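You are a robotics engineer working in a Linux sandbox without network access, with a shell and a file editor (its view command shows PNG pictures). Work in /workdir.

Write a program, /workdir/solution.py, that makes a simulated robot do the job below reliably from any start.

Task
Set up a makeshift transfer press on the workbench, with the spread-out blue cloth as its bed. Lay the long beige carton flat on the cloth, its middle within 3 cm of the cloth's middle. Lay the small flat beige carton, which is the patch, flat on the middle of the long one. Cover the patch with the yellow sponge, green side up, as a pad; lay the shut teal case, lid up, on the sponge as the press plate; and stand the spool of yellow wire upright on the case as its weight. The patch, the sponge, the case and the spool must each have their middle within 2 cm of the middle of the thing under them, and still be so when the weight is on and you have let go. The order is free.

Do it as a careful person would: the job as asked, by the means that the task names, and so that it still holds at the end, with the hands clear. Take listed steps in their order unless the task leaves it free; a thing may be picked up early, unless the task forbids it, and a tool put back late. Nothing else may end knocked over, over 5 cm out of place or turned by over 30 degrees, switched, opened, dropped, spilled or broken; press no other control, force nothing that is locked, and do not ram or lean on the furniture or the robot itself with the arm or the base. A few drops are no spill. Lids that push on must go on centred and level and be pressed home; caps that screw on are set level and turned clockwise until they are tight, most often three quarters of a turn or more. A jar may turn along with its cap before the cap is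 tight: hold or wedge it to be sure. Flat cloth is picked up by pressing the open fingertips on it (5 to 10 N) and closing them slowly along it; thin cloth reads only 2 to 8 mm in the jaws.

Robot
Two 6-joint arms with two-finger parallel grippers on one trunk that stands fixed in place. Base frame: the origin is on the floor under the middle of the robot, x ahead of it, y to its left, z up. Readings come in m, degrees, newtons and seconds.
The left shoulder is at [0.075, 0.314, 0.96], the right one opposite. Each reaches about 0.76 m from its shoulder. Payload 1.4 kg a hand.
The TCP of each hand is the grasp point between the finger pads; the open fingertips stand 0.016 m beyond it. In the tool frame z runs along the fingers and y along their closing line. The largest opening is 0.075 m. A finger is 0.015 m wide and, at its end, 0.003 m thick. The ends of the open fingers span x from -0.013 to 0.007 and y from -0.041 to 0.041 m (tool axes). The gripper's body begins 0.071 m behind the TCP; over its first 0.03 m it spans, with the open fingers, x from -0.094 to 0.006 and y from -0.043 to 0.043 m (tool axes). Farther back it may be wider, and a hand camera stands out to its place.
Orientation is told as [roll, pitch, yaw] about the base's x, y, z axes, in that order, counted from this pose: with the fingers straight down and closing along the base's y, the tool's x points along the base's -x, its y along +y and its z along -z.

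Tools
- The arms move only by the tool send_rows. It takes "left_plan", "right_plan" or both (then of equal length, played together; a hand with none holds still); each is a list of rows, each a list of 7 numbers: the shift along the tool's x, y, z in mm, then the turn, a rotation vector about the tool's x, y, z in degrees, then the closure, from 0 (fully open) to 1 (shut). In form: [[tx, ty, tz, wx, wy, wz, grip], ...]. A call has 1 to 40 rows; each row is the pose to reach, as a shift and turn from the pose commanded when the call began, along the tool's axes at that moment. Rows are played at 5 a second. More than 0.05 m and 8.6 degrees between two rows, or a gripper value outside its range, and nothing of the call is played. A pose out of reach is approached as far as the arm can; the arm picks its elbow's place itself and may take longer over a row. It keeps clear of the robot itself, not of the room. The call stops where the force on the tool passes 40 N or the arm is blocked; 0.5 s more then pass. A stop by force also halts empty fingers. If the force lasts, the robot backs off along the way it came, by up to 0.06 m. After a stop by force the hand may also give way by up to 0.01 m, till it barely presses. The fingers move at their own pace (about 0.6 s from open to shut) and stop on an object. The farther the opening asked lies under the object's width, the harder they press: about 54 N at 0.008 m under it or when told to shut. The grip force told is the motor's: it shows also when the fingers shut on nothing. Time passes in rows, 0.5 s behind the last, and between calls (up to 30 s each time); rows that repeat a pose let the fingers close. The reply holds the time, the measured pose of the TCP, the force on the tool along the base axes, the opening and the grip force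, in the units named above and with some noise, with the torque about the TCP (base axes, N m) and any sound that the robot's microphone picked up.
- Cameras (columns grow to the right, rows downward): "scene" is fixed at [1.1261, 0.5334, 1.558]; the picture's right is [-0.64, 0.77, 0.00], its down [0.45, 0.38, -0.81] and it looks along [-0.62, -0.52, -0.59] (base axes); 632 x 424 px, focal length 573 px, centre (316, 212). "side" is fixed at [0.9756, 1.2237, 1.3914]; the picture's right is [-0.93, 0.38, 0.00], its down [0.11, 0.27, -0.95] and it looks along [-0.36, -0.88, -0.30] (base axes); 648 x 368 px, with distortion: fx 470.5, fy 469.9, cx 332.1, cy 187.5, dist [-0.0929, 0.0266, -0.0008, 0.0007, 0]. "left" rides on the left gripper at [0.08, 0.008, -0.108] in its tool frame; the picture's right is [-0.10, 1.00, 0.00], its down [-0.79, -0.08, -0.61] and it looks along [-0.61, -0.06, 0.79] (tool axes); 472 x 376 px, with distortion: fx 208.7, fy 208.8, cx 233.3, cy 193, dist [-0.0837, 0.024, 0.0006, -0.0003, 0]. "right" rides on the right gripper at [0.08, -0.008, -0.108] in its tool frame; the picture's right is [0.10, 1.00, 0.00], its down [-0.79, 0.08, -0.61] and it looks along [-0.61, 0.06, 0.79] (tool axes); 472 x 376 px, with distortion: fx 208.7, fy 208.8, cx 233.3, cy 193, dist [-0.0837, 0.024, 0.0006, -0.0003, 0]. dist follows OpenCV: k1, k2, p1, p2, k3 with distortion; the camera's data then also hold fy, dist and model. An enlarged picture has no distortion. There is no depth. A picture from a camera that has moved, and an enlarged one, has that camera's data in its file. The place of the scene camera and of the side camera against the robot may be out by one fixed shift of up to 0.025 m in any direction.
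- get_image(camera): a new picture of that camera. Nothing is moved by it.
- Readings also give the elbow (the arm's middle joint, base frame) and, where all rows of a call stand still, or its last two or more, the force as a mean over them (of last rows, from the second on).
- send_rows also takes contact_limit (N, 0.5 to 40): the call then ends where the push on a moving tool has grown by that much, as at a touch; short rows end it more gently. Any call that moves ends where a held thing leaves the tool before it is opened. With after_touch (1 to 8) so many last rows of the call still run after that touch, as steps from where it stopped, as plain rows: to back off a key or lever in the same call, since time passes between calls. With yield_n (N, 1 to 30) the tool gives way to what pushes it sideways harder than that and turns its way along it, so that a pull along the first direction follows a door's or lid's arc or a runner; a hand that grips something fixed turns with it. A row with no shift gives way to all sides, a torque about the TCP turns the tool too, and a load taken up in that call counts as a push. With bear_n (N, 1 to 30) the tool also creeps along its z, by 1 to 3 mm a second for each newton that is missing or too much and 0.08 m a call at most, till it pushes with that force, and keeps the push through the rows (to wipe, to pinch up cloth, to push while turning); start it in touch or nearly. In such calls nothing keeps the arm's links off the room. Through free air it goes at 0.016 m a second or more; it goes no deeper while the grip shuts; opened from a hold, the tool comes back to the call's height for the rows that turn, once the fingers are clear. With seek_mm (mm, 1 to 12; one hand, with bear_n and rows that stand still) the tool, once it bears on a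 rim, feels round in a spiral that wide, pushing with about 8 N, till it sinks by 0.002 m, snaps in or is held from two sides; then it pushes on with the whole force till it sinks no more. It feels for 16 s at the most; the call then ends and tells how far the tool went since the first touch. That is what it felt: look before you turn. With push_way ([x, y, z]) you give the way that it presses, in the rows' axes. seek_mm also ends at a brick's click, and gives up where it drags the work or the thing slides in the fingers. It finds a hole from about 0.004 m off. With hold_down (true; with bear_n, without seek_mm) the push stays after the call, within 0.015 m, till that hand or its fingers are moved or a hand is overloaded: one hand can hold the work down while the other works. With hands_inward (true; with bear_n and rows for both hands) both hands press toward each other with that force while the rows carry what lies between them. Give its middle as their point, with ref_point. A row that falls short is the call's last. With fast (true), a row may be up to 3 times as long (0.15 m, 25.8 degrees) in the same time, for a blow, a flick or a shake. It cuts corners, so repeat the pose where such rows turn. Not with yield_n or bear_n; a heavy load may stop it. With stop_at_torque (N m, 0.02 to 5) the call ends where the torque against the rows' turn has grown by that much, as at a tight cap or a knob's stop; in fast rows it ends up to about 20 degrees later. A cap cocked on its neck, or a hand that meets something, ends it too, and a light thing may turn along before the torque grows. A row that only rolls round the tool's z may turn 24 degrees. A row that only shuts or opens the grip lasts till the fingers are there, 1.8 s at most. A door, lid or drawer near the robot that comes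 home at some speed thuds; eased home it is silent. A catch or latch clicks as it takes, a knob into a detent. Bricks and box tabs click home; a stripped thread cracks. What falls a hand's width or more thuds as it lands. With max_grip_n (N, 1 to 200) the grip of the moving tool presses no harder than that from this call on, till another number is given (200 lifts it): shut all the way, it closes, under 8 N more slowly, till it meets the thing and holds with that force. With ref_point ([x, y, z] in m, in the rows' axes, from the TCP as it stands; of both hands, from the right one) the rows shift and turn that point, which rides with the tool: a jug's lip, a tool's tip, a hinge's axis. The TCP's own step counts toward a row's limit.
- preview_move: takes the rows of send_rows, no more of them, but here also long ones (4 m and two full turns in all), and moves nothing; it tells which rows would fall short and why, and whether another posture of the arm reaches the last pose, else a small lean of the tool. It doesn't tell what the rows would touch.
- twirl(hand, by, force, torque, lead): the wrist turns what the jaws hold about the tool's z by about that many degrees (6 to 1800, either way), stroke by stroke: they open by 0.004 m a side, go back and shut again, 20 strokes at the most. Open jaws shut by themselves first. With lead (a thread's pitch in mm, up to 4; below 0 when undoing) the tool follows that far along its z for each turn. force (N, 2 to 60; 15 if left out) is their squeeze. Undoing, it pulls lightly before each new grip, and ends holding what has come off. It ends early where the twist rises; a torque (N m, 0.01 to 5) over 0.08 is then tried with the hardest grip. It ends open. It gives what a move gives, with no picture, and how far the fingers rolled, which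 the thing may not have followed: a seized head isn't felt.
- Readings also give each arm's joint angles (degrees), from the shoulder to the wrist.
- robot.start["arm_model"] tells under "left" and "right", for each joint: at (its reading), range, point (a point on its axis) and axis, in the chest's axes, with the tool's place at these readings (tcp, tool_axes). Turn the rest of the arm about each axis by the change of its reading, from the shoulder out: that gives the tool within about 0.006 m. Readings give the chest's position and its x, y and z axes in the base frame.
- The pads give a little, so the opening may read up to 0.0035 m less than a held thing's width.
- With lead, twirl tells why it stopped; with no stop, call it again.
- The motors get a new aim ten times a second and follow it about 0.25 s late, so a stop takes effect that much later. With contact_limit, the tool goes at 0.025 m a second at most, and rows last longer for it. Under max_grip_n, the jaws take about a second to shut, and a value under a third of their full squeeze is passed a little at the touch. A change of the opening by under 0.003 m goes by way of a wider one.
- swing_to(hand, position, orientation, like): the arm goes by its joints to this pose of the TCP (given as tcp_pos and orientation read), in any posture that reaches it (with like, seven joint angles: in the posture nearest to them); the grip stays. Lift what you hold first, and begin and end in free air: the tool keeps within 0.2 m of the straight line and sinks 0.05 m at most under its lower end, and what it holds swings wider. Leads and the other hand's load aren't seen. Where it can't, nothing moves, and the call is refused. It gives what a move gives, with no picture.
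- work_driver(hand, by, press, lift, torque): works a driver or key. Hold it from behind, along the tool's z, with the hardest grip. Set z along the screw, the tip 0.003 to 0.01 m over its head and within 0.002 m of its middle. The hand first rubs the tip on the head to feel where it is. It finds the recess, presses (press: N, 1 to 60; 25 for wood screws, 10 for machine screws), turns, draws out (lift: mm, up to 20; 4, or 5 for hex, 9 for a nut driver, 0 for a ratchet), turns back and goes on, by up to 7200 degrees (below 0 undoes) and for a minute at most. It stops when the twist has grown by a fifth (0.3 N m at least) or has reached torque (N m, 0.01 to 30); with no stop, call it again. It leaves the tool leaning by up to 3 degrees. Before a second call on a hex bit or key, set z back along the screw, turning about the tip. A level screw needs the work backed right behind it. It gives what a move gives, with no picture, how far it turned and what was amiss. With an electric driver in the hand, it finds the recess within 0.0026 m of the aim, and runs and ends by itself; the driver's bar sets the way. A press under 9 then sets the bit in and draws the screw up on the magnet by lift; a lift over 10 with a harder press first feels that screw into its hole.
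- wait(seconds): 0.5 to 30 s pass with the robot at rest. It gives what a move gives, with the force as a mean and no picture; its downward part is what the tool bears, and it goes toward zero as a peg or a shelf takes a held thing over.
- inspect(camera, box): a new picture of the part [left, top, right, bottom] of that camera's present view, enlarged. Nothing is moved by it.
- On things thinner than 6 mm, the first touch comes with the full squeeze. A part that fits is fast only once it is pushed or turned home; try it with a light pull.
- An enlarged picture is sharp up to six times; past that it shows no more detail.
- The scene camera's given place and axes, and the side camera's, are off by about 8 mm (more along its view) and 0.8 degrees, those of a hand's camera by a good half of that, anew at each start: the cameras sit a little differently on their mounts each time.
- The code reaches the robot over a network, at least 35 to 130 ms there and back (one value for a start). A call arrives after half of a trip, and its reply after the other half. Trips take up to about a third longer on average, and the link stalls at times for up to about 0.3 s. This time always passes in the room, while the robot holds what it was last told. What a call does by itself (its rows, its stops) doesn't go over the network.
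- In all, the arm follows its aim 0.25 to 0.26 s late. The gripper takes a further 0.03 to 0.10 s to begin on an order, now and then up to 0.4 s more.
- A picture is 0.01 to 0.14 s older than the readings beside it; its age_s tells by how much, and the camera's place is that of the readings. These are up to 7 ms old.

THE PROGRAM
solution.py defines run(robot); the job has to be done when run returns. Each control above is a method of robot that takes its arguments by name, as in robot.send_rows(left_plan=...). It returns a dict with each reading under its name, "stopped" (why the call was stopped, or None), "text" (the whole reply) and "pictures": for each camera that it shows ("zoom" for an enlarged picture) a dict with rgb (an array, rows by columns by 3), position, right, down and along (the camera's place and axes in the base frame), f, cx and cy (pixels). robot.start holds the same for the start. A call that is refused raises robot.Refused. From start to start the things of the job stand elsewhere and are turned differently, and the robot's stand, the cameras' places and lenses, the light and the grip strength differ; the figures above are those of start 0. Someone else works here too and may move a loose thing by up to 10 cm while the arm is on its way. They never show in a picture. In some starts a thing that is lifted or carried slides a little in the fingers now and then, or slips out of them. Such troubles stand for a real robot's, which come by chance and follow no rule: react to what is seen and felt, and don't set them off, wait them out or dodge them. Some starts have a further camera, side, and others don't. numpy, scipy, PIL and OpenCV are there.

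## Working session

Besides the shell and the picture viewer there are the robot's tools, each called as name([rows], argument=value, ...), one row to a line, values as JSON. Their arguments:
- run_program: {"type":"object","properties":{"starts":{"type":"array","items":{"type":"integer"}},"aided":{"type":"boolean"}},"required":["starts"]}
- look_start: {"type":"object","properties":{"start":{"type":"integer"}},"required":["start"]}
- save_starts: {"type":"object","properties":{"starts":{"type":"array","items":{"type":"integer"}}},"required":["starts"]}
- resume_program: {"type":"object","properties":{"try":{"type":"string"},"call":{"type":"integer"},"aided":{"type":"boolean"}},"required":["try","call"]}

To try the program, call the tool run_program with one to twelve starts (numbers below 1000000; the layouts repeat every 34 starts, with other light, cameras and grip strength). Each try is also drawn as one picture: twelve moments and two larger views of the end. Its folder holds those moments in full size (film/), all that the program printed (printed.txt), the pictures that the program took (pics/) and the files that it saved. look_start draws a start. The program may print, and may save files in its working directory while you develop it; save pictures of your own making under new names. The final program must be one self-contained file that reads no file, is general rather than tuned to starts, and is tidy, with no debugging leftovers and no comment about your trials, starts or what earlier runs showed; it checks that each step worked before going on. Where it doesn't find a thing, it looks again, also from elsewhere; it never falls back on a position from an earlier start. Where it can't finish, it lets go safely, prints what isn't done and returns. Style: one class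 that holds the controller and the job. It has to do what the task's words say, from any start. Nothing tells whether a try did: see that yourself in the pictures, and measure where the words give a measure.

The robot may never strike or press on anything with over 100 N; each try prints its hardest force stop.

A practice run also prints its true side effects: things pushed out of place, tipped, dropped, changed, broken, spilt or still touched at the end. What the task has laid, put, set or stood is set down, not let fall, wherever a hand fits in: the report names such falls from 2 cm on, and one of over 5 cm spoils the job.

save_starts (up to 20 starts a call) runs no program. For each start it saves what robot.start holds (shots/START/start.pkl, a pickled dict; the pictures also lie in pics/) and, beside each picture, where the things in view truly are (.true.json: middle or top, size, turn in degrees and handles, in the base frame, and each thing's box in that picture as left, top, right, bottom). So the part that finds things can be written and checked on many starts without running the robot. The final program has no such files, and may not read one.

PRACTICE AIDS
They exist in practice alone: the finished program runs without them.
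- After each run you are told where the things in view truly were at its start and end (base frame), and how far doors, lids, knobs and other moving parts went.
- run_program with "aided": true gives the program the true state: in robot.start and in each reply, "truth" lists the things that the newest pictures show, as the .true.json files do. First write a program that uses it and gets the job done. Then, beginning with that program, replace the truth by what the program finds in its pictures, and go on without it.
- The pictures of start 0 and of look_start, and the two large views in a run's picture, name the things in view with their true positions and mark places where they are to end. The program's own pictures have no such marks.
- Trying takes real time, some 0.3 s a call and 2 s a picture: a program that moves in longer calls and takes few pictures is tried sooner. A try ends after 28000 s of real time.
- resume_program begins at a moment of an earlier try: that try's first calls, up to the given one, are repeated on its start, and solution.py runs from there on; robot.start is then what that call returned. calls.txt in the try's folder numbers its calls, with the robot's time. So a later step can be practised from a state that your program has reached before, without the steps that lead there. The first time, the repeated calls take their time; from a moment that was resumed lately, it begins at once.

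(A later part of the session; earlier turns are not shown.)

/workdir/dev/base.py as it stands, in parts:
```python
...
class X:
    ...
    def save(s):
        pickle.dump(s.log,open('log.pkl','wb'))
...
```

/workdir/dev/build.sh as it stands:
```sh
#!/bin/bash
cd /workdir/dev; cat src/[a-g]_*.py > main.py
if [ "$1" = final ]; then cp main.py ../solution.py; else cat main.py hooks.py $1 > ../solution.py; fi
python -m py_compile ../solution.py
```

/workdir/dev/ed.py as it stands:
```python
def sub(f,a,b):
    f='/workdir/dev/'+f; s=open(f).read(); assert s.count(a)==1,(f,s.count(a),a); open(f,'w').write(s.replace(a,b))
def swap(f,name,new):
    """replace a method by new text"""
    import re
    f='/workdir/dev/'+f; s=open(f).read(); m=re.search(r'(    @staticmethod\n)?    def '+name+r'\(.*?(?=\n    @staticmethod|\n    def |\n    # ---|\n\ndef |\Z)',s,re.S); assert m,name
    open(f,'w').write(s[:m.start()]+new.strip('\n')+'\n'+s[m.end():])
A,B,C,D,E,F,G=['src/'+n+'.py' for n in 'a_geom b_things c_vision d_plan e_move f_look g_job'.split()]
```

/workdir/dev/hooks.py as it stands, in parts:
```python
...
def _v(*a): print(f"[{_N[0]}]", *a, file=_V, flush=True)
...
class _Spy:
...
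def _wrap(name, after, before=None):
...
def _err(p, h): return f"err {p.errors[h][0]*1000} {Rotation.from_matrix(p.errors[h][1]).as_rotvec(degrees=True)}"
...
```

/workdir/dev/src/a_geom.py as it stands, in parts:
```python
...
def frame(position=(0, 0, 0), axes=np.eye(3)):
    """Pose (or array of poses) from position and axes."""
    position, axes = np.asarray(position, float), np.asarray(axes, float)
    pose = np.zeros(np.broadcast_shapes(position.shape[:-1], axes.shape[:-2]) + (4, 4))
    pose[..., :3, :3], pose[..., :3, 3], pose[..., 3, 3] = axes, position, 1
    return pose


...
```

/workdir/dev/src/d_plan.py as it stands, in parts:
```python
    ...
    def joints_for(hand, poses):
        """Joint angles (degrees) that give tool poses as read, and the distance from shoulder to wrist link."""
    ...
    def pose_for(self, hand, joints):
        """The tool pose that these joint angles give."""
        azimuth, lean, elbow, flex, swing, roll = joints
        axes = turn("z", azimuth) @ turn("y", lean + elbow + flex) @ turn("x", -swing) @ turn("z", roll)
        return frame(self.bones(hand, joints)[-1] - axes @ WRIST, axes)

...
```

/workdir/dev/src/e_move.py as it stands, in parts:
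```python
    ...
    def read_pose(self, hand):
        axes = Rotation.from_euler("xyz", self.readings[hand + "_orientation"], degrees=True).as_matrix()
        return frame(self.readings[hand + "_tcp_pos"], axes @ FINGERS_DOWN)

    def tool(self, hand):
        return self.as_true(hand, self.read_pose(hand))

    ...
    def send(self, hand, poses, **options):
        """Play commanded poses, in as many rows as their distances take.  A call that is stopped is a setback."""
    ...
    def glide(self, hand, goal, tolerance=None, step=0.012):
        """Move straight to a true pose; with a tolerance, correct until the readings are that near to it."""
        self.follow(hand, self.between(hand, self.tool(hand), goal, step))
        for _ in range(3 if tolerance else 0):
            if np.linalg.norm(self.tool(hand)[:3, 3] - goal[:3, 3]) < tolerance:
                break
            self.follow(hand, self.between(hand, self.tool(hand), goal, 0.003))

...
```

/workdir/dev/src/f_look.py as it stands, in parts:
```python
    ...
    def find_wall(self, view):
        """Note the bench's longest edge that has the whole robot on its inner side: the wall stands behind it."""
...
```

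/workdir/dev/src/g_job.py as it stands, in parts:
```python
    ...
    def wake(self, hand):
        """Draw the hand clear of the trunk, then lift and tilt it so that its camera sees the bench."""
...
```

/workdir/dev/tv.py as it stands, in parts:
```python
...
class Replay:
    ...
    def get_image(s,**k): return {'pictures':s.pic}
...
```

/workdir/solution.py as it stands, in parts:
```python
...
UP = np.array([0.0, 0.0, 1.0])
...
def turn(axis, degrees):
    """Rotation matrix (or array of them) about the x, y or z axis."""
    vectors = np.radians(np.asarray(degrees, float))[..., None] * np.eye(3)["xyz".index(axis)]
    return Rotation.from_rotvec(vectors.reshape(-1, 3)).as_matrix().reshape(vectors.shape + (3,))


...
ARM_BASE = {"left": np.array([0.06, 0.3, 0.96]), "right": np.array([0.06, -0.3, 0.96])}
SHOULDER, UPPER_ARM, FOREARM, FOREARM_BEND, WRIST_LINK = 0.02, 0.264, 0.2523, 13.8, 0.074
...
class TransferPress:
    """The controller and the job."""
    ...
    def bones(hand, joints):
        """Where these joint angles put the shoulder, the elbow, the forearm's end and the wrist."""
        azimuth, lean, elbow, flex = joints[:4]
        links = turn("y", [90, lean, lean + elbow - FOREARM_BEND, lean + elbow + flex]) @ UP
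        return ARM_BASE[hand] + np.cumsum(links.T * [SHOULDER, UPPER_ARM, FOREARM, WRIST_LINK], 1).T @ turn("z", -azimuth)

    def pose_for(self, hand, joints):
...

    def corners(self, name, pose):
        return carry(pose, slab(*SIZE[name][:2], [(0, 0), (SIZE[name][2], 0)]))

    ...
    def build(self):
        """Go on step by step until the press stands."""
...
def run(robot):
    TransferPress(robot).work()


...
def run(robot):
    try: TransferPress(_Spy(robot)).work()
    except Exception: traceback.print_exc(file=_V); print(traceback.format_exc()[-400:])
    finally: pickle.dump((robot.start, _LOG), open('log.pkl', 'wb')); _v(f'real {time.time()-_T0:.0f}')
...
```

```bash
cd /workdir/dev; ./build.sh final; awk 'length>120 {print FILENAME": "FNR": "length}' ../solution.py; python - <<'E'
import ast,re,collections
src=open('/workdir/solution.py').read(); t=ast.parse(src)
names=collections.Counter(re.findall(r'[A-Za-z_]\w*',src))
defs=[n.name for n in ast.walk(t) if isinstance(n,(ast.FunctionDef,ast.ClassDef))]
glob=[x.id for n in t.body if isinstance(n,ast.Assign) for tg in n.targets for x in ast.walk(tg) if isinstance(x,ast.Name)]
imps=[a.asname or a.name for n in t.body if isinstance(n,(ast.Import,ast.ImportFrom)) for a in n.names]
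print([d for d in defs+glob+imps if names[d]<2])
attrs=collections.Counter(re.findall(r'self\.(\w+)',src)); print([a for a,c in attrs.items() if c<2 and a not in defs])
for f in ast.walk(t):
    if isinstance(f,ast.FunctionDef):
        st={x.id for x in ast.walk(f) if isinstance(x,ast.Name) and isinstance(x.ctx,ast.Store)}|{a.arg for a in f.args.args}
        ld={x.id for x in ast.walk(f) if isinstance(x,ast.Name) and isinstance(x.ctx,ast.Load)}
        u=st-ld-{'_'}
        if u: print(f.name,u)
E
python -m pyflakes ../solution.py 2>&1 | head; wc ../solution.py
```

```text
../solution.py: 389: 122
['run', '__init__']
[]
corners {'self'}
python3.13: No module named pyflakes
 1373  9856 81912 ../solution.py
```

```bash
cd /workdir/dev; cp -r src src_old7; python - <<'E'
from ed import *
sub(D,'''        links = turn("y", [90, lean, lean + elbow - FOREARM_BEND, lean + elbow + flex]) @ UP
        return ARM_BASE[hand] + np.cumsum(links.T * [SHOULDER, UPPER_ARM, FOREARM, WRIST_LINK], 1).T @ turn("z", -azimuth)
''','''        ways = turn("z", azimuth) @ turn("y", [90, lean, lean + elbow - FOREARM_BEND, lean + elbow + flex]) @ UP
        return ARM_BASE[hand] + np.cumsum(ways * np.c_[[SHOULDER, UPPER_ARM, FOREARM, WRIST_LINK]], 0)
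''')
sub(F,'''    def corners(self, name, pose):
''','''    @staticmethod
    def corners(name, pose):
''')
E
python - <<'E'
import importlib.util,numpy as np
def load(p):
    s=importlib.util.spec_from_file_location('m',p); m=importlib.util.module_from_spec(s); s.loader.exec_module(m); return m
old=load('/workdir/solution.py')
import subprocess; subprocess.run(['./build.sh','final'])
new=load('/workdir/solution.py')
r=np.random.default_rng(0)
print(max(abs(old.TransferPress.bones('left',j)-new.TransferPress.bones('left',j)).max() for j in r.uniform(-90,90,(50,6))))
E
awk 'length>120 {print FILENAME": "FNR": "length}' ../solution.py; tail -5 ../solution.py
```

```text
2.220446049250313e-16
            print(f"Not done, since {impasse}. Not in place: {', '.join(LAYERS[self.sound_layers():])}.")


def run(robot):
    TransferPress(robot).work()
```

run_program(starts=[425,426,427,428,429,430,431,432,433,434,435,436], aided=false)

```text
start 425: the program ran to its end; ended at 312 s after 192 calls; force stops 0; side effects: none; picture: runs/048_start425/film.png
truly, at the start (base frame, m): test leads carton middle [0.705, 0.19, 0.908], turned 90.0 degrees; microfibre cloth middle [0.574, -0.069, 0.903], its own corners [[0.754, -0.224, 0.903], [0.727, 0.099, 0.904], [0.405, 0.079, 0.903], [0.431, -0.243, 0.905]], 100% lying open; bits carton middle [0.551, 0.149, 0.906], turned -137.0 degrees; sponge middle [0.611, -0.372, 0.916]; teal bit case middle [0.478, 0.155, 0.908], turned 90.0 degrees; small yellow wire spool middle [0.737, -0.387, 0.92], turned 163.0 degrees; bit case lid middle [0.478, 0.155, 0.921], turned 90.0 degrees
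truly, at the end (base frame, m): test leads carton middle [0.577, -0.066, 0.913], turned 61.0 degrees; microfibre cloth middle [0.574, -0.069, 0.903], its own corners [[0.754, -0.224, 0.903], [0.727, 0.099, 0.904], [0.405, 0.079, 0.903], [0.431, -0.243, 0.905]], 100% lying open; bits carton middle [0.573, -0.064, 0.927], turned -122.0 degrees; sponge middle [0.576, -0.061, 0.948]; teal bit case middle [0.573, -0.063, 0.972], turned 58.0 degrees; small yellow wire spool middle [0.575, -0.062, 1.01], turned -159.0 degrees; bit case lid middle [0.573, -0.063, 0.985], turned 58.0 degrees
truly, parts that move: right steel bench drawer slides from 0 (shut) to 415 (open) mm: 0 at the start, 0 to 0 on the way, 0 at the end
Looking again: the spool slipped out of the fingers
The press is set up.

start 426: the program ran to its end; ended at 376 s after 212 calls; force stops 0; side effects: none; picture: runs/048_start426/film.png
truly, at the start (base frame, m): test leads carton middle [0.818, 0.137, 0.908], turned 90.0 degrees; microfibre cloth middle [0.524, -0.119, 0.903], its own corners [[0.704, -0.274, 0.903], [0.677, 0.049, 0.904], [0.355, 0.029, 0.903], [0.381, -0.293, 0.905]], 100% lying open; bits carton middle [0.596, 0.093, 0.906], turned -142.0 degrees; sponge middle [0.579, -0.439, 0.916]; teal bit case middle [0.485, 0.105, 0.908], turned 90.0 degrees; small yellow wire spool middle [0.711, -0.432, 0.92], turned 88.0 degrees; bit case lid middle [0.485, 0.105, 0.921], turned 90.0 degrees
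truly, at the end (base frame, m): test leads carton middle [0.526, -0.118, 0.913], turned 46.0 degrees; microfibre cloth middle [0.524, -0.119, 0.903], its own corners [[0.704, -0.274, 0.903], [0.677, 0.049, 0.904], [0.355, 0.029, 0.903], [0.381, -0.293, 0.905]], 100% lying open; bits carton middle [0.53, -0.119, 0.927], turned -157.0 degrees; sponge middle [0.532, -0.115, 0.949]; teal bit case middle [0.533, -0.116, 0.972], turned 112.0 degrees; small yellow wire spool middle [0.533, -0.115, 1.01], turned 127.0 degrees; bit case lid middle [0.533, -0.116, 0.985], turned 112.0 degrees
truly, parts that move: right steel bench drawer slides from 0 (shut) to 415 (open) mm: 0 at the start, 0 to 0 on the way, 0 at the end
Looking again: the case slipped out of the fingers
The press is set up.

start 427: the program ran to its end; ended at 248 s after 161 calls; force stops 0; side effects: none; picture: runs/048_start427/film.png
truly, at the start (base frame, m): test leads carton middle [0.666, 0.141, 0.908], turned 90.0 degrees; microfibre cloth middle [0.474, -0.069, 0.903], its own corners [[0.654, -0.224, 0.903], [0.627, 0.099, 0.904], [0.305, 0.079, 0.903], [0.331, -0.243, 0.905]], 100% lying open; bits carton middle [0.405, 0.188, 0.906], turned -169.0 degrees; sponge middle [0.447, -0.352, 0.916]; teal bit case middle [0.325, 0.155, 0.908], turned 90.0 degrees; small yellow wire spool middle [0.601, -0.306, 0.92], turned 120.0 degrees; bit case lid middle [0.325, 0.155, 0.921], turned 90.0 degrees; insulating tape middle [0.855, -0.161, 0.909], turned 90.0 degrees; pliers middle [0.781, 0.014, 0.908], turned 120.0 degrees
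truly, at the end (base frame, m): test leads carton middle [0.477, -0.067, 0.913], turned 46.0 degrees; microfibre cloth middle [0.474, -0.069, 0.903], its own corners [[0.654, -0.224, 0.903], [0.627, 0.099, 0.904], [0.305, 0.079, 0.903], [0.331, -0.243, 0.905]], 100% lying open; bits carton middle [0.478, -0.068, 0.927], turned 136.0 degrees; sponge middle [0.48, -0.068, 0.948]; teal bit case middle [0.482, -0.066, 0.972], turned 47.0 degrees; small yellow wire spool middle [0.485, -0.066, 1.01], turned 151.0 degrees; bit case lid middle [0.482, -0.066, 0.985], turned 47.0 degrees
truly, parts that move: right steel bench drawer slides from 0 (shut) to 415 (open) mm: 0 at the start, 0 to 0 on the way, 0 at the end
The press is set up.

start 428: the program ran to its end; ended at 332 s after 204 calls; force stops 0; side effects: none; picture: runs/048_start428/film.png
truly, at the start (base frame, m): test leads carton middle [0.732, 0.137, 0.908], turned 90.0 degrees; microfibre cloth middle [0.574, -0.069, 0.903], its own corners [[0.754, -0.224, 0.903], [0.727, 0.099, 0.904], [0.405, 0.079, 0.903], [0.431, -0.243, 0.905]], 100% lying open; bits carton middle [0.725, 0.192, 0.906], turned -85.0 degrees; sponge middle [0.487, -0.31, 0.916]; teal bit case middle [0.522, 0.155, 0.908], turned 90.0 degrees; small yellow wire spool middle [0.735, -0.413, 0.92], turned 179.0 degrees; bit case lid middle [0.522, 0.155, 0.921], turned 90.0 degrees
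truly, at the end (base frame, m): test leads carton middle [0.58, -0.069, 0.913], turned 74.0 degrees; microfibre cloth middle [0.574, -0.069, 0.903], its own corners [[0.754, -0.224, 0.903], [0.727, 0.099, 0.904], [0.405, 0.079, 0.903], [0.431, -0.243, 0.905]], 100% lying open; bits carton middle [0.582, -0.071, 0.927], turned -105.0 degrees; sponge middle [0.585, -0.067, 0.948]; teal bit case middle [0.585, -0.071, 0.972], turned 55.0 degrees; small yellow wire spool middle [0.584, -0.07, 1.01], turned -157.0 degrees; bit case lid middle [0.585, -0.071, 0.985], turned 55.0 degrees
truly, parts that move: right steel bench drawer slides from 0 (shut) to 415 (open) mm: 0 at the start, 0 to 0 on the way, 0 at the end
The press is set up.

start 429: the program ran to its end; ended at 294 s after 172 calls; force stops 0; side effects: none; picture: runs/048_start429/film.png
truly, at the start (base frame, m): test leads carton middle [0.594, 0.397, 0.908], turned 135.0 degrees; microfibre cloth middle [0.526, 0.004, 0.903], its own corners [[0.762, 0.021, 0.903], [0.515, 0.231, 0.904], [0.301, -0.011, 0.903], [0.547, -0.22, 0.905]], 100% lying open; bits carton middle [0.421, 0.181, 0.906], turned 166.0 degrees; sponge middle [0.684, -0.276, 0.916]; teal bit case middle [0.337, 0.132, 0.908], turned 135.0 degrees; small yellow wire spool middle [0.789, -0.139, 0.92], turned -108.0 degrees; bit case lid middle [0.337, 0.132, 0.921], turned 135.0 degrees; right steel bench drawer middle [0.64, 0.238, 0.778], slid to 0.0 (shut 0.0, open 0.415)
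truly, at the end (base frame, m): test leads carton middle [0.531, 0.005, 0.913], turned 56.0 degrees; microfibre cloth middle [0.526, 0.004, 0.903], its own corners [[0.762, 0.021, 0.903], [0.515, 0.231, 0.904], [0.301, -0.011, 0.903], [0.547, -0.22, 0.905]], 100% lying open; bits carton middle [0.53, 0.005, 0.927], turned 148.0 degrees; sponge middle [0.528, 0.007, 0.948]; teal bit case middle [0.532, 0.006, 0.972], turned 123.0 degrees; small yellow wire spool middle [0.529, 0.004, 1.01], turned -80.0 degrees; bit case lid middle [0.532, 0.006, 0.985], turned 123.0 degrees
truly, parts that move: right steel bench drawer slides from 0 (shut) to 415 (open) mm: 0 at the start, 0 to 0 on the way, 0 at the end; parts scale tare button slides from 0 (shut) to 2 (open) mm: -0 at the start, -0 to -0 on the way, -0 at the end
The press is set up.

start 430: the program ran to its end; ended at 392 s after 237 calls; force stops 0; side effects: none; picture: runs/048_start430/film.png
truly, at the start (base frame, m): test leads carton middle [0.794, 0.043, 0.908], turned 90.0 degrees; microfibre cloth middle [0.524, -0.119, 0.903], its own corners [[0.704, -0.274, 0.903], [0.677, 0.049, 0.904], [0.355, 0.029, 0.903], [0.381, -0.293, 0.905]], 100% lying open; bits carton middle [0.622, 0.133, 0.906], turned -28.0 degrees; sponge middle [0.641, -0.458, 0.916]; teal bit case middle [0.526, 0.105, 0.908], turned 90.0 degrees; small yellow wire spool middle [0.715, -0.375, 0.92], turned 84.0 degrees; bit case lid middle [0.526, 0.105, 0.921], turned 90.0 degrees
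truly, at the end (base frame, m): test leads carton middle [0.524, -0.124, 0.913], turned 69.0 degrees; microfibre cloth middle [0.522, -0.12, 0.903], its own corners [[0.704, -0.271, 0.903], [0.671, 0.05, 0.905], [0.353, 0.026, 0.903], [0.382, -0.295, 0.905]], 100% lying open; bits carton middle [0.524, -0.126, 0.927], turned -22.0 degrees; sponge middle [0.53, -0.122, 0.948]; teal bit case middle [0.523, -0.127, 0.972], turned 49.0 degrees; small yellow wire spool middle [0.524, -0.126, 1.01], turned 115.0 degrees; bit case lid middle [0.523, -0.127, 0.985], turned 49.0 degrees
truly, parts that move: right steel bench drawer slides from 0 (shut) to 415 (open) mm: 0 at the start, 0 to 0 on the way, 0 at the end
The press is set up.

start 431: the program ran to its end; ended at 271 s after 171 calls; force stops 0; side effects: none; picture: runs/048_start431/film.png
truly, at the start (base frame, m): test leads carton middle [0.708, 0.135, 0.908], turned 90.0 degrees; microfibre cloth middle [0.524, -0.069, 0.903], its own corners [[0.704, -0.224, 0.903], [0.677, 0.099, 0.904], [0.355, 0.079, 0.903], [0.381, -0.243, 0.905]], 100% lying open; bits carton middle [0.556, 0.163, 0.906], turned -31.0 degrees; sponge middle [0.513, -0.35, 0.916]; teal bit case middle [0.478, 0.155, 0.908], turned 90.0 degrees; small yellow wire spool middle [0.635, -0.337, 0.92], turned 89.0 degrees; bit case lid middle [0.478, 0.155, 0.921], turned 90.0 degrees
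truly, at the end (base frame, m): test leads carton middle [0.527, -0.069, 0.913], turned 50.0 degrees; microfibre cloth middle [0.528, -0.065, 0.903], its own corners [[0.707, -0.218, 0.903], [0.681, 0.105, 0.904], [0.36, 0.083, 0.903], [0.385, -0.239, 0.906]], 100% lying open; bits carton middle [0.529, -0.07, 0.927], turned -63.0 degrees; sponge middle [0.53, -0.068, 0.948]; teal bit case middle [0.527, -0.071, 0.972], turned 50.0 degrees; small yellow wire spool middle [0.532, -0.067, 1.01], turned 123.0 degrees; bit case lid middle [0.527, -0.071, 0.985], turned 50.0 degrees
truly, parts that move: right steel bench drawer slides from 0 (shut) to 415 (open) mm: 0 at the start, 0 to 0 on the way, 0 at the end
Looking again: the fingers did not get a good hold of the patch
The press is set up.

start 432: the program ran to its end; ended at 252 s after 150 calls; force stops 0; side effects: none; picture: runs/048_start432/film.png
truly, at the start (base frame, m): test leads carton middle [0.7, 0.16, 0.908], turned 90.0 degrees; microfibre cloth middle [0.474, -0.069, 0.903], its own corners [[0.654, -0.224, 0.903], [0.627, 0.099, 0.904], [0.305, 0.079, 0.903], [0.331, -0.243, 0.905]], 100% lying open; bits carton middle [0.578, 0.175, 0.906], turned 84.0 degrees; sponge middle [0.602, -0.373, 0.916]; teal bit case middle [0.452, 0.155, 0.908], turned 90.0 degrees; small yellow wire spool middle [0.724, -0.291, 0.92], turned 164.0 degrees; bit case lid middle [0.452, 0.155, 0.921], turned 90.0 degrees
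truly, at the end (base frame, m): test leads carton middle [0.476, -0.072, 0.913], turned 48.0 degrees; microfibre cloth middle [0.474, -0.069, 0.903], its own corners [[0.654, -0.224, 0.903], [0.627, 0.099, 0.904], [0.305, 0.079, 0.903], [0.331, -0.243, 0.905]], 100% lying open; bits carton middle [0.474, -0.072, 0.927], turned 48.0 degrees; sponge middle [0.475, -0.069, 0.948]; teal bit case middle [0.474, -0.074, 0.972], turned 48.0 degrees; small yellow wire spool middle [0.472, -0.073, 1.01], turned -170.0 degrees; bit case lid middle [0.474, -0.074, 0.985], turned 48.0 degrees
truly, parts that move: right steel bench drawer slides from 0 (shut) to 415 (open) mm: 0 at the start, 0 to 0 on the way, 0 at the end
The press is set up.

start 433: the program ran to its end; ended at 310 s after 191 calls; force stops 0; side effects: none; picture: runs/048_start433/film.png
truly, at the start (base frame, m): test leads carton middle [0.656, 0.169, 0.908], turned 90.0 degrees; microfibre cloth middle [0.474, -0.069, 0.903], its own corners [[0.654, -0.224, 0.903], [0.627, 0.099, 0.904], [0.305, 0.079, 0.903], [0.331, -0.243, 0.905]], 100% lying open; bits carton middle [0.489, 0.167, 0.906], turned -11.0 degrees; sponge middle [0.462, -0.352, 0.916]; teal bit case middle [0.399, 0.155, 0.908], turned 90.0 degrees; small yellow wire spool middle [0.633, -0.36, 0.92], turned -45.0 degrees; bit case lid middle [0.399, 0.155, 0.921], turned 90.0 degrees
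truly, at the end (base frame, m): test leads carton middle [0.48, -0.075, 0.913], turned 51.0 degrees; microfibre cloth middle [0.474, -0.069, 0.903], its own corners [[0.654, -0.224, 0.903], [0.627, 0.099, 0.904], [0.305, 0.079, 0.903], [0.331, -0.243, 0.905]], 100% lying open; bits carton middle [0.479, -0.075, 0.927], turned -41.0 degrees; sponge middle [0.48, -0.073, 0.948]; teal bit case middle [0.479, -0.076, 0.972], turned 49.0 degrees; small yellow wire spool middle [0.481, -0.073, 1.01], turned -19.0 degrees; bit case lid middle [0.479, -0.076, 0.985], turned 49.0 degrees
truly, parts that move: right steel bench drawer slides from 0 (shut) to 415 (open) mm: 0 at the start, 0 to 0 on the way, 0 at the end
Looking again: the patch slipped out of the fingers
The press is set up.

start 434: the program ran to its end; ended at 275 s after 165 calls; force stops 0; side effects: none; picture: runs/048_start434/film.png
truly, at the start (base frame, m): test leads carton middle [0.743, 0.038, 0.908], turned 90.0 degrees; microfibre cloth middle [0.474, -0.169, 0.903], its own corners [[0.654, -0.324, 0.903], [0.627, -0.001, 0.904], [0.305, -0.021, 0.903], [0.331, -0.343, 0.905]], 100% lying open; bits carton middle [0.629, 0.037, 0.906], turned 179.0 degrees; sponge middle [0.358, -0.431, 0.916]; teal bit case middle [0.45, 0.055, 0.908], turned 90.0 degrees; small yellow wire spool middle [0.691, -0.368, 0.92], turned -149.0 degrees; bit case lid middle [0.45, 0.055, 0.921], turned 90.0 degrees
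truly, at the end (base frame, m): test leads carton middle [0.475, -0.164, 0.913], turned 40.0 degrees; microfibre cloth middle [0.474, -0.169, 0.903], its own corners [[0.654, -0.324, 0.903], [0.627, -0.001, 0.904], [0.305, -0.021, 0.903], [0.331, -0.343, 0.905]], 100% lying open; bits carton middle [0.48, -0.16, 0.927], turned 108.0 degrees; sponge middle [0.483, -0.158, 0.948]; teal bit case middle [0.482, -0.159, 0.972], turned 109.0 degrees; small yellow wire spool middle [0.484, -0.155, 1.01], turned -131.0 degrees; bit case lid middle [0.482, -0.159, 0.985], turned 109.0 degrees
truly, parts that move: right steel bench drawer slides from 0 (shut) to 415 (open) mm: 0 at the start, 0 to 0 on the way, 0 at the end
The press is set up.

start 435: the program ran to its end; ended at 293 s after 185 calls; force stops 0; side effects: none; picture: runs/048_start435/film.png
truly, at the start (base frame, m): test leads carton middle [0.71, 0.146, 0.908], turned 90.0 degrees; microfibre cloth middle [0.524, -0.069, 0.903], its own corners [[0.704, -0.224, 0.903], [0.677, 0.099, 0.904], [0.355, 0.079, 0.903], [0.381, -0.243, 0.905]], 100% lying open; bits carton middle [0.539, 0.142, 0.906], turned 2.0 degrees; sponge middle [0.464, -0.389, 0.916]; teal bit case middle [0.467, 0.155, 0.908], turned 90.0 degrees; small yellow wire spool middle [0.652, -0.348, 0.92], turned 60.0 degrees; bit case lid middle [0.467, 0.155, 0.921], turned 90.0 degrees
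truly, at the end (base frame, m): test leads carton middle [0.53, -0.065, 0.913], turned 56.0 degrees; microfibre cloth middle [0.524, -0.069, 0.903], its own corners [[0.704, -0.224, 0.903], [0.677, 0.099, 0.904], [0.355, 0.079, 0.903], [0.381, -0.243, 0.905]], 100% lying open; bits carton middle [0.529, -0.064, 0.927], turned -37.0 degrees; sponge middle [0.531, -0.062, 0.948]; teal bit case middle [0.531, -0.067, 0.972], turned 53.0 degrees; small yellow wire spool middle [0.533, -0.062, 1.01], turned 92.0 degrees; bit case lid middle [0.531, -0.067, 0.985], turned 53.0 degrees
truly, parts that move: right steel bench drawer slides from 0 (shut) to 415 (open) mm: 0 at the start, 0 to 0 on the way, 0 at the end
The press is set up.

start 436: the program ran to its end; ended at 414 s after 248 calls; force stops 1, the hardest at 40 N; side effects: none; picture: runs/048_start436/film.png
truly, at the start (base frame, m): test leads carton middle [0.705, 0.157, 0.908], turned 90.0 degrees; microfibre cloth middle [0.524, -0.069, 0.903], its own corners [[0.704, -0.224, 0.903], [0.677, 0.099, 0.904], [0.355, 0.079, 0.903], [0.381, -0.243, 0.905]], 100% lying open; bits carton middle [0.571, 0.162, 0.906], turned -25.0 degrees; sponge middle [0.572, -0.295, 0.916]; teal bit case middle [0.497, 0.155, 0.908], turned 90.0 degrees; small yellow wire spool middle [0.788, -0.322, 0.92], turned -158.0 degrees; bit case lid middle [0.497, 0.155, 0.921], turned 90.0 degrees
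truly, at the end (base frame, m): test leads carton middle [0.535, -0.069, 0.913], turned 55.0 degrees; microfibre cloth middle [0.524, -0.069, 0.903], its own corners [[0.704, -0.224, 0.903], [0.677, 0.099, 0.904], [0.355, 0.079, 0.903], [0.381, -0.243, 0.905]], 100% lying open; bits carton middle [0.537, -0.067, 0.927], turned -60.0 degrees; sponge middle [0.539, -0.064, 0.948]; teal bit case middle [0.544, -0.069, 0.972], turned 56.0 degrees; small yellow wire spool middle [0.542, -0.066, 1.01], turned -124.0 degrees; bit case lid middle [0.544, -0.069, 0.985], turned 56.0 degrees
truly, parts that move: right steel bench drawer slides from 0 (shut) to 415 (open) mm: 0 at the start, 0 to 0 on the way, 0 at the end
Looking again: the long carton is not where it was
Looking again: the left arm was stopped
The press is set up.
```

```bash
cd /workdir; ls runs | tail -14; ls runs/048_start436; cmp solution.py runs/048_start436/solution.py && echo same; python - <<'E'
import numpy as np
R={425:[(574,-69),(577,-66),(573,-64),(576,-61),(573,-63),(575,-62)],
426:[(524,-119),(526,-118),(530,-119),(532,-115),(533,-116),(533,-115)],
427:[(474,-69),(477,-67),(478,-68),(480,-68),(482,-66),(485,-66)],
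428:[(574,-69),(580,-69),(582,-71),(585,-67),(585,-71),(584,-70)],
429:[(526,4),(531,5),(530,5),(528,7),(532,6),(529,4)],
430:[(522,-120),(524,-124),(524,-126),(530,-122),(523,-127),(524,-126)],
431:[(528,-65),(527,-69),(529,-70),(530,-68),(527,-71),(532,-67)],
432:[(474,-69),(476,-72),(474,-72),(475,-69),(474,-74),(472,-73)],
433:[(474,-69),(480,-75),(479,-75),(480,-73),(479,-76),(481,-73)],
434:[(474,-169),(475,-164),(480,-160),(483,-158),(482,-159),(484,-155)],
435:[(524,-69),(530,-65),(529,-64),(531,-62),(531,-67),(533,-62)],
436:[(524,-69),(535,-69),(537,-67),(539,-64),(544,-69),(542,-66)]}
for k,v in R.items(): print(k,np.linalg.norm(np.diff(v,axis=0),axis=1).round(1))
E
cat runs/048_start436/calls.txt | grep -n swing
```

```text
047_start321
047_start322
048_start425
048_start426
048_start427
048_start428
048_start429
048_start430
048_start431
048_start432
048_start433
048_start434
048_start435
048_start436
calls.txt
film
film.png
pics
printed.txt
solution.py
same
425 [4.2 4.5 4.2 3.6 2.2]
426 [2.2 4.1 4.5 1.4 1. ]
427 [3.6 1.4 2.  2.8 3. ]
428 [6.  2.8 5.  4.  1.4]
429 [5.1 1.  2.8 4.1 3.6]
430 [4.5 2.  7.2 8.6 1.4]
431 [4.1 2.2 2.2 4.2 6.4]
432 [3.6 2.  3.2 5.1 2.2]
433 [8.5 1.  2.2 3.2 3.6]
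434 [5.1 6.4 3.6 1.4 4.5]
435 [7.2 1.4 2.8 5.  5.4]
436 [11.   2.8  3.6  7.1  3.6]
1:1 0.9 s swing_to
3:3 4.1 s swing_to
65:65 102.9 s swing_to
```

View /workdir/runs/048_start436/film.png

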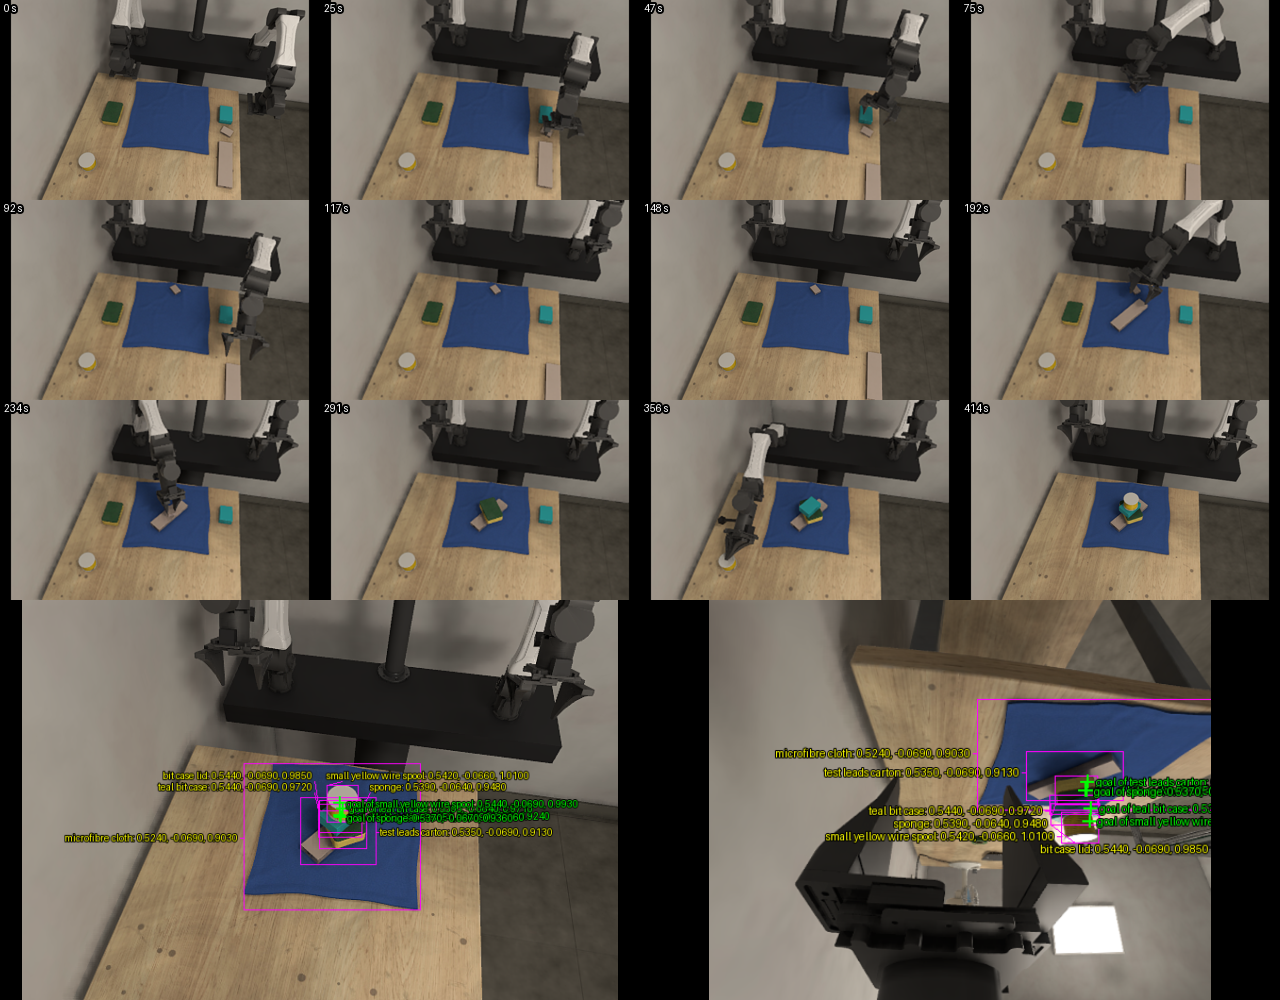

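```bash
cd /workdir; cp solution.py dev/final_048.py; sed -n 52,70p runs/048_start436/calls.txt; ls runs/048_start436/pics | head -30; cat > solution.py <<'E'
import numpy as np
def run(robot):
    s = robot.start
    print(s["text"][:1800])
    for t in s.get("truth") or []:
        print(t["name"], t["centre"])
    for cam in ("scene", "left"):
        robot.get_image(camera=cam)
E
```

```text
52 86.2 s get_image
53 86.8 s inspect
54 87.0 s inspect
55 87.1 s inspect
56 92.5 s send_rows
57 93.7 s wait
58 95.0 s wait
59 95.0 s inspect
60 97.4 s send_rows
61 98.7 s wait
62 99.9 s wait
63 99.9 s inspect
64 102.1 s send_rows
65 102.9 s swing_to
66 105.2 s send_rows
67 110.4 s send_rows
68 110.5 s get_image
69 116.5 s send_rows
70 121.7 s send_rows
000_left.json
000_left.png
000_right.json
000_right.png
000_scene.json
000_scene.png
000_side.json
000_side.png
008_scene.json
008_scene.png
012_zoom.json
012_zoom.png
015_zoom.json
015_zoom.png
020_zoom.json
020_zoom.png
021_zoom.json
021_zoom.png
027_zoom.json
027_zoom.png
030_scene.json
030_scene.png
031_zoom.json
031_zoom.png
032_zoom.json
032_zoom.png
033_zoom.json
033_zoom.png
037_zoom.json
037_zoom.png
```

resume_program(try="048_start436", call=64, aided=true)

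```text
start 436: the program ran to its end; ended at 102 s after 2 calls; force stops 1, the hardest at 40 N; side effects: none; picture: runs/049_start436/film.png
truly, at the start (base frame, m): test leads carton middle [0.705, 0.157, 0.908], turned 90.0 degrees; microfibre cloth middle [0.524, -0.069, 0.903], its own corners [[0.704, -0.224, 0.903], [0.677, 0.099, 0.904], [0.355, 0.079, 0.903], [0.381, -0.243, 0.905]], 100% lying open; bits carton middle [0.571, 0.162, 0.906], turned -25.0 degrees; sponge middle [0.572, -0.295, 0.916]; teal bit case middle [0.497, 0.155, 0.908], turned 90.0 degrees; small yellow wire spool middle [0.788, -0.322, 0.92], turned -158.0 degrees; bit case lid middle [0.497, 0.155, 0.921], turned 90.0 degrees
truly, at the end (base frame, m): test leads carton middle [0.788, 0.183, 0.908], turned 90.0 degrees; microfibre cloth middle [0.524, -0.069, 0.903], its own corners [[0.704, -0.224, 0.903], [0.677, 0.099, 0.904], [0.355, 0.079, 0.903], [0.381, -0.243, 0.905]], 100% lying open; bits carton middle [0.401, -0.064, 0.911], turned -48.0 degrees; sponge middle [0.572, -0.295, 0.916]; teal bit case middle [0.497, 0.155, 0.908], turned 90.0 degrees; small yellow wire spool middle [0.788, -0.322, 0.92], turned -158.0 degrees; bit case lid middle [0.497, 0.155, 0.921], turned 90.0 degrees; right steel bench drawer middle [0.771, 0.016, 0.778], slid to 0.0 (shut 0.0, open 0.415); pliers middle [0.953, 0.014, 0.908], turned 120.0 degrees; cross screwdriver middle [1.087, 0.059, 0.915], turned 165.0 degrees
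truly, parts that move: right steel bench drawer slides from 0 (shut) to 415 (open) mm: 0 at the start, 0 to 0 on the way, 0 at the end
clock: 102.1
left_tcp_pos: [0.7281, 0.178, 0.9431]
left_orientation: [-2.5, -55.1, -0.8]
left_contact_force: [-10.3, 2.5, -1.7]
left_torque: [-0.07, 0.04, -0.06]
left_finger_gap: 0.0752
left_grip_force: 0.1
left_joint angles: [11.5, 65.4, 0.0, 27.7, 32.0, 96.3, 6.1]
left_elbow: [0.3167, 0.2483, 1.0721]
right_tcp_pos: [0.3108, -0.2996, 1.0807]
right_orientation: [0.2, -27.9, -0.1]
right_contact_force: [-0.7, -1.0, -0.8]
right_torque: [0.03, 0.04, 0.01]
right_finger_gap: 0.0752
right_grip_force: 0.0
right_joint angles: [0.0, -16.3, 0.0, 96.6, 71.8, 89.9, 0.1]
right_elbow: [0.0039, -0.2986, 1.212]
left joints allow a turn about the tool's z of: [120.0, -110.0]
chest position: [-0.0002, 0.0, 0.9599]
chest axes: [[1.0, 0.0, 0.0001], [0.0, 1.0, 0.0], [-0.0001, 0.0, 1.0]]
stops so far: 1, the hardest at 40 N
stopped in row 7 (left hand): the force on the tool passed its limit at 40 N (the readings are from after the stop); the commanded pose is now the measured one
test leads carton [0.788, 0.183, 0.908]
microfibre cloth [0.524, -0.069, 0.903]
bits carton [0.401, -0.064, 0.911]
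sponge [0.572, -0.295, 0.916]
teal bit case [0.497, 0.155, 0.908]
small yellow wire spool [0.788, -0.322, 0.92]
bit case lid [0.497, 0.155, 0.921]
right steel bench drawer [0.771, 0.016, 0.778]
pliers [0.953, 0.014, 0.908]
cross screwdriver [1.087, 0.059, 0.915]
```

```bash
cd /workdir; ls runs/049_start436/pics; python - <<'E'
from PIL import Image
import glob
fs=['runs/048_start436/pics/063_zoom.png']+sorted(glob.glob('runs/049_start436/pics/*_left.png'))[-1:]+sorted(glob.glob('runs/049_start436/pics/*_scene.png'))[-1:]
ims=[Image.open(f).convert('RGB') for f in fs]; ims=[i.resize((int(i.width*420/i.height),420)) for i in ims]
W=sum(i.width for i in ims); o=Image.new('RGB',(W,420)); x=0
for i in ims: o.paste(i,(x,0)); x+=i.width
o.save('dev/v.png'); print(fs)
E
cd dev; cat > stopdbg.py <<'E'
_old_call = _Spy.__getattr__
def _spy_get(s, n):
    f = _old_call(s, n)
    def call(**k):
        r = f(**k)
        if n == 'send_rows' and r.get('stopped'):
            h = 'left' if 'left_plan' in k else 'right'; p = _P[0]
            rows = np.array(k[h + '_plan'])
            poses = p.aims[h] @ frame(rows[:, :3] / 1000, Rotation.from_rotvec(rows[:, 3:6], degrees=True).as_matrix())
            _v('   STOP before: read', p.read_pose(h)[:3, 3] * 1000, p.joints_for(h, p.read_pose(h))[0], 'aim', p.aims[h][:3, 3] * 1000, p.joints_for(h, p.aims[h])[0], _err(p, h))
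            for i, T in enumerate(poses[:14], 1): _v('   STOP row', i, T[:3, 3] * 1000, p.joints_for(h, T)[0])
            _v('   STOP after', np.array(r[h + '_tcp_pos']) * 1000, r[h + '_joint angles'], r[h + '_contact_force'], r.get('stopped')[:30])
        return r
    return call
_Spy.__getattr__ = _spy_get
_P = []
_wrap('build', None, lambda p: _P.append(p))
E
./build.sh stopdbg.py
```

```text
081_scene.json
081_scene.png
082_left.json
082_left.pngTraceback (most recent call last):
  File "<stdin>", line 4, in <module>
    fp = builtins.open(filename, "rb")
FileNotFoundError: [Errno 2] No such file or directory: 'runs/048_start436/pics/063_zoom.png'
```

View /workdir/dev/v.png

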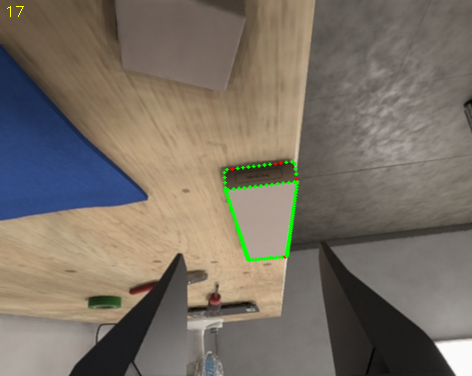

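```bash
cd /workdir; ls runs/048_start436/pics | grep png | sed -n 14,28p | tr '\n' ' '; python - <<'E'
from PIL import Image
import glob
z=[f for f in sorted(glob.glob('runs/048_start436/pics/*_zoom.png')) if int(f.split('/')[-1][:3])<=80][-1:]
fs=z+['runs/049_start436/pics/082_left.png','runs/049_start436/pics/081_scene.png']
ims=[Image.open(f).convert('RGB') for f in fs]; ims=[i.resize((int(i.width*400/i.height),400)) for i in ims]
W=sum(i.width for i in ims); o=Image.new('RGB',(W,400)); x=0
for i in ims: o.paste(i,(x,0)); x+=i.width
o.save('dev/v.png'); print(fs)
E
```

```text
033_zoom.png 037_zoom.png 042_zoom.png 051_zoom.png 054_zoom.png 062_zoom.png 065_scene.png 066_zoom.png 067_zoom.png 068_zoom.png 073_zoom.png 078_zoom.png 084_scene.png 090_zoom.png 094_zoom.png ['runs/048_start436/pics/078_zoom.png', 'runs/049_start436/pics/082_left.png', 'runs/049_start436/pics/081_scene.png']
```

View /workdir/dev/v.png

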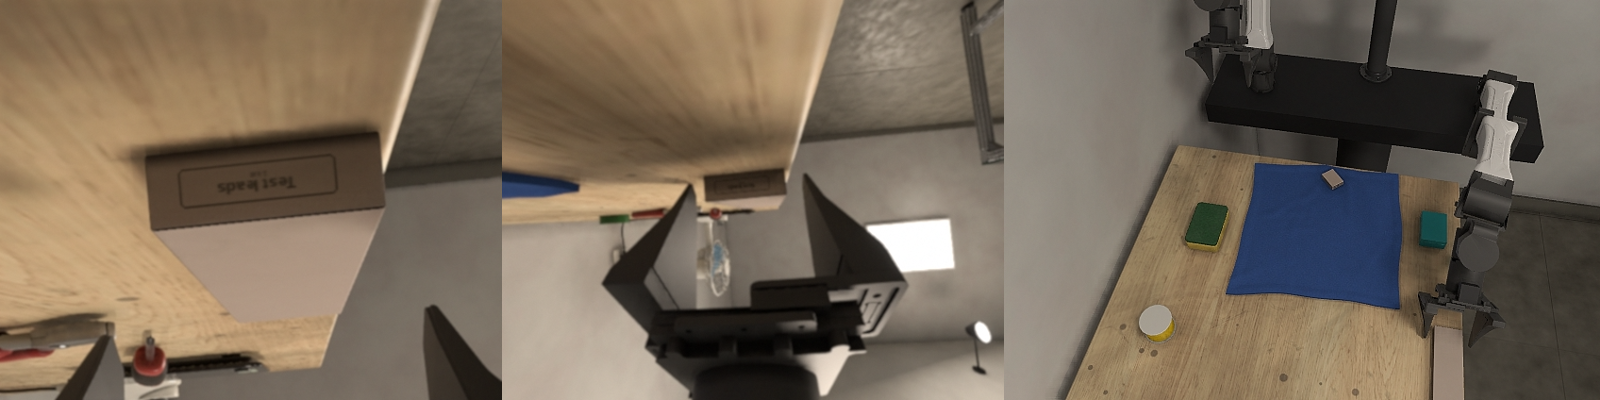

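run_program(starts=[436,316], aided=true)

```text
start 436: the program ran to its end; ended at 294 s after 184 calls; force stops 0; side effects: none; picture: runs/050_start436/film.png
truly, at the start (base frame, m): test leads carton middle [0.705, 0.157, 0.908], turned 90.0 degrees; microfibre cloth middle [0.524, -0.069, 0.903], its own corners [[0.704, -0.224, 0.903], [0.677, 0.099, 0.904], [0.355, 0.079, 0.903], [0.381, -0.243, 0.905]], 100% lying open; bits carton middle [0.571, 0.162, 0.906], turned -25.0 degrees; sponge middle [0.572, -0.295, 0.916]; teal bit case middle [0.497, 0.155, 0.908], turned 90.0 degrees; small yellow wire spool middle [0.788, -0.322, 0.92], turned -158.0 degrees; bit case lid middle [0.497, 0.155, 0.921], turned 90.0 degrees
truly, at the end (base frame, m): test leads carton middle [0.542, -0.071, 0.913], turned 53.0 degrees; microfibre cloth middle [0.524, -0.069, 0.903], its own corners [[0.704, -0.224, 0.903], [0.677, 0.099, 0.904], [0.355, 0.079, 0.903], [0.381, -0.243, 0.905]], 100% lying open; bits carton middle [0.542, -0.072, 0.927], turned -36.0 degrees; sponge middle [0.543, -0.069, 0.948]; teal bit case middle [0.546, -0.071, 0.972], turned 53.0 degrees; small yellow wire spool middle [0.542, -0.067, 1.01], turned -125.0 degrees; bit case lid middle [0.546, -0.071, 0.985], turned 53.0 degrees
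truly, parts that move: right steel bench drawer slides from 0 (shut) to 415 (open) mm: 0 at the start, 0 to 0 on the way, 0 at the end
The press is set up.

start 316: the program ran to its end; ended at 405 s after 228 calls; force stops 0; side effects: none; picture: runs/050_start316/film.png
truly, at the start (base frame, m): test leads carton middle [0.825, 0.184, 0.908], turned 90.0 degrees; microfibre cloth middle [0.574, -0.069, 0.903], its own corners [[0.754, -0.224, 0.903], [0.727, 0.099, 0.904], [0.405, 0.079, 0.903], [0.431, -0.243, 0.905]], 100% lying open; bits carton middle [0.683, 0.195, 0.906], turned 78.0 degrees; sponge middle [0.515, -0.321, 0.916]; teal bit case middle [0.576, 0.155, 0.908], turned 90.0 degrees; small yellow wire spool middle [0.82, -0.225, 0.92], turned -174.0 degrees; bit case lid middle [0.576, 0.155, 0.921], turned 90.0 degrees
truly, at the end (base frame, m): test leads carton middle [0.575, -0.058, 0.913], turned 55.0 degrees; microfibre cloth middle [0.574, -0.069, 0.903], its own corners [[0.753, -0.224, 0.903], [0.727, 0.099, 0.904], [0.405, 0.079, 0.903], [0.431, -0.243, 0.905]], 100% lying open; bits carton middle [0.576, -0.058, 0.927], turned 56.0 degrees; sponge middle [0.575, -0.055, 0.948]; teal bit case middle [0.577, -0.059, 0.972], turned 56.0 degrees; small yellow wire spool middle [0.573, -0.057, 1.01], turned -151.0 degrees; bit case lid middle [0.577, -0.059, 0.985], turned 56.0 degrees
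truly, parts that move: right steel bench drawer slides from 0 (shut) to 415 (open) mm: 0 at the start, 0 to 0 on the way, 0 at the end
Looking again: the long carton lies otherwise than thought
Looking again: the patch is not where it was
The press is set up.
```

```bash
cd /workdir/dev; cat > x10.py <<'E'
def run(robot):
    p = TransferPress(robot); h = 'left'
    p.find_wall(p.wholes['scene']); p.wake(h)
    def pose(bend, lean0=62): return p.pose_for(h, np.array([8, lean0 - bend / 2, FOREARM_BEND + bend, 125 - lean0 - FOREARM_BEND - bend / 2, 3, 0]))
    p.glide(h, pose(30)); print('z', p.tool(h)[2, 3])
    for low in (14, 11, 9, 7, 5):
        for rows, dl in ((8, 0), (3, 0), (6, 4), (6, -4)):
            try:
                p.send(h, np.array([pose(b, 62 + dl * k / rows) for k, b in enumerate(np.linspace(24, low, rows + 1))][1:]))
                a = f"bend {p.readings[h + '_joint angles'][3] - FOREARM_BEND:.1f} F {np.linalg.norm(p.readings[h + '_contact_force']):.0f}"
            except Setback as s: a = 'STOP out'
            try:
                p.send(h, np.array([pose(b) for b in np.linspace(low, 24, rows + 1)][1:] + [pose(24)]))
                b = 'ok'
            except Setback as s: b = 'STOP back'; p.send(h, np.array([pose(24)] * 2))
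            print(low, rows, dl, a, b, f"z {p.tool(h)[2, 3]:.3f}")
E
cat main.py x10.py > ../solution.py
```

```text
(no output)
```

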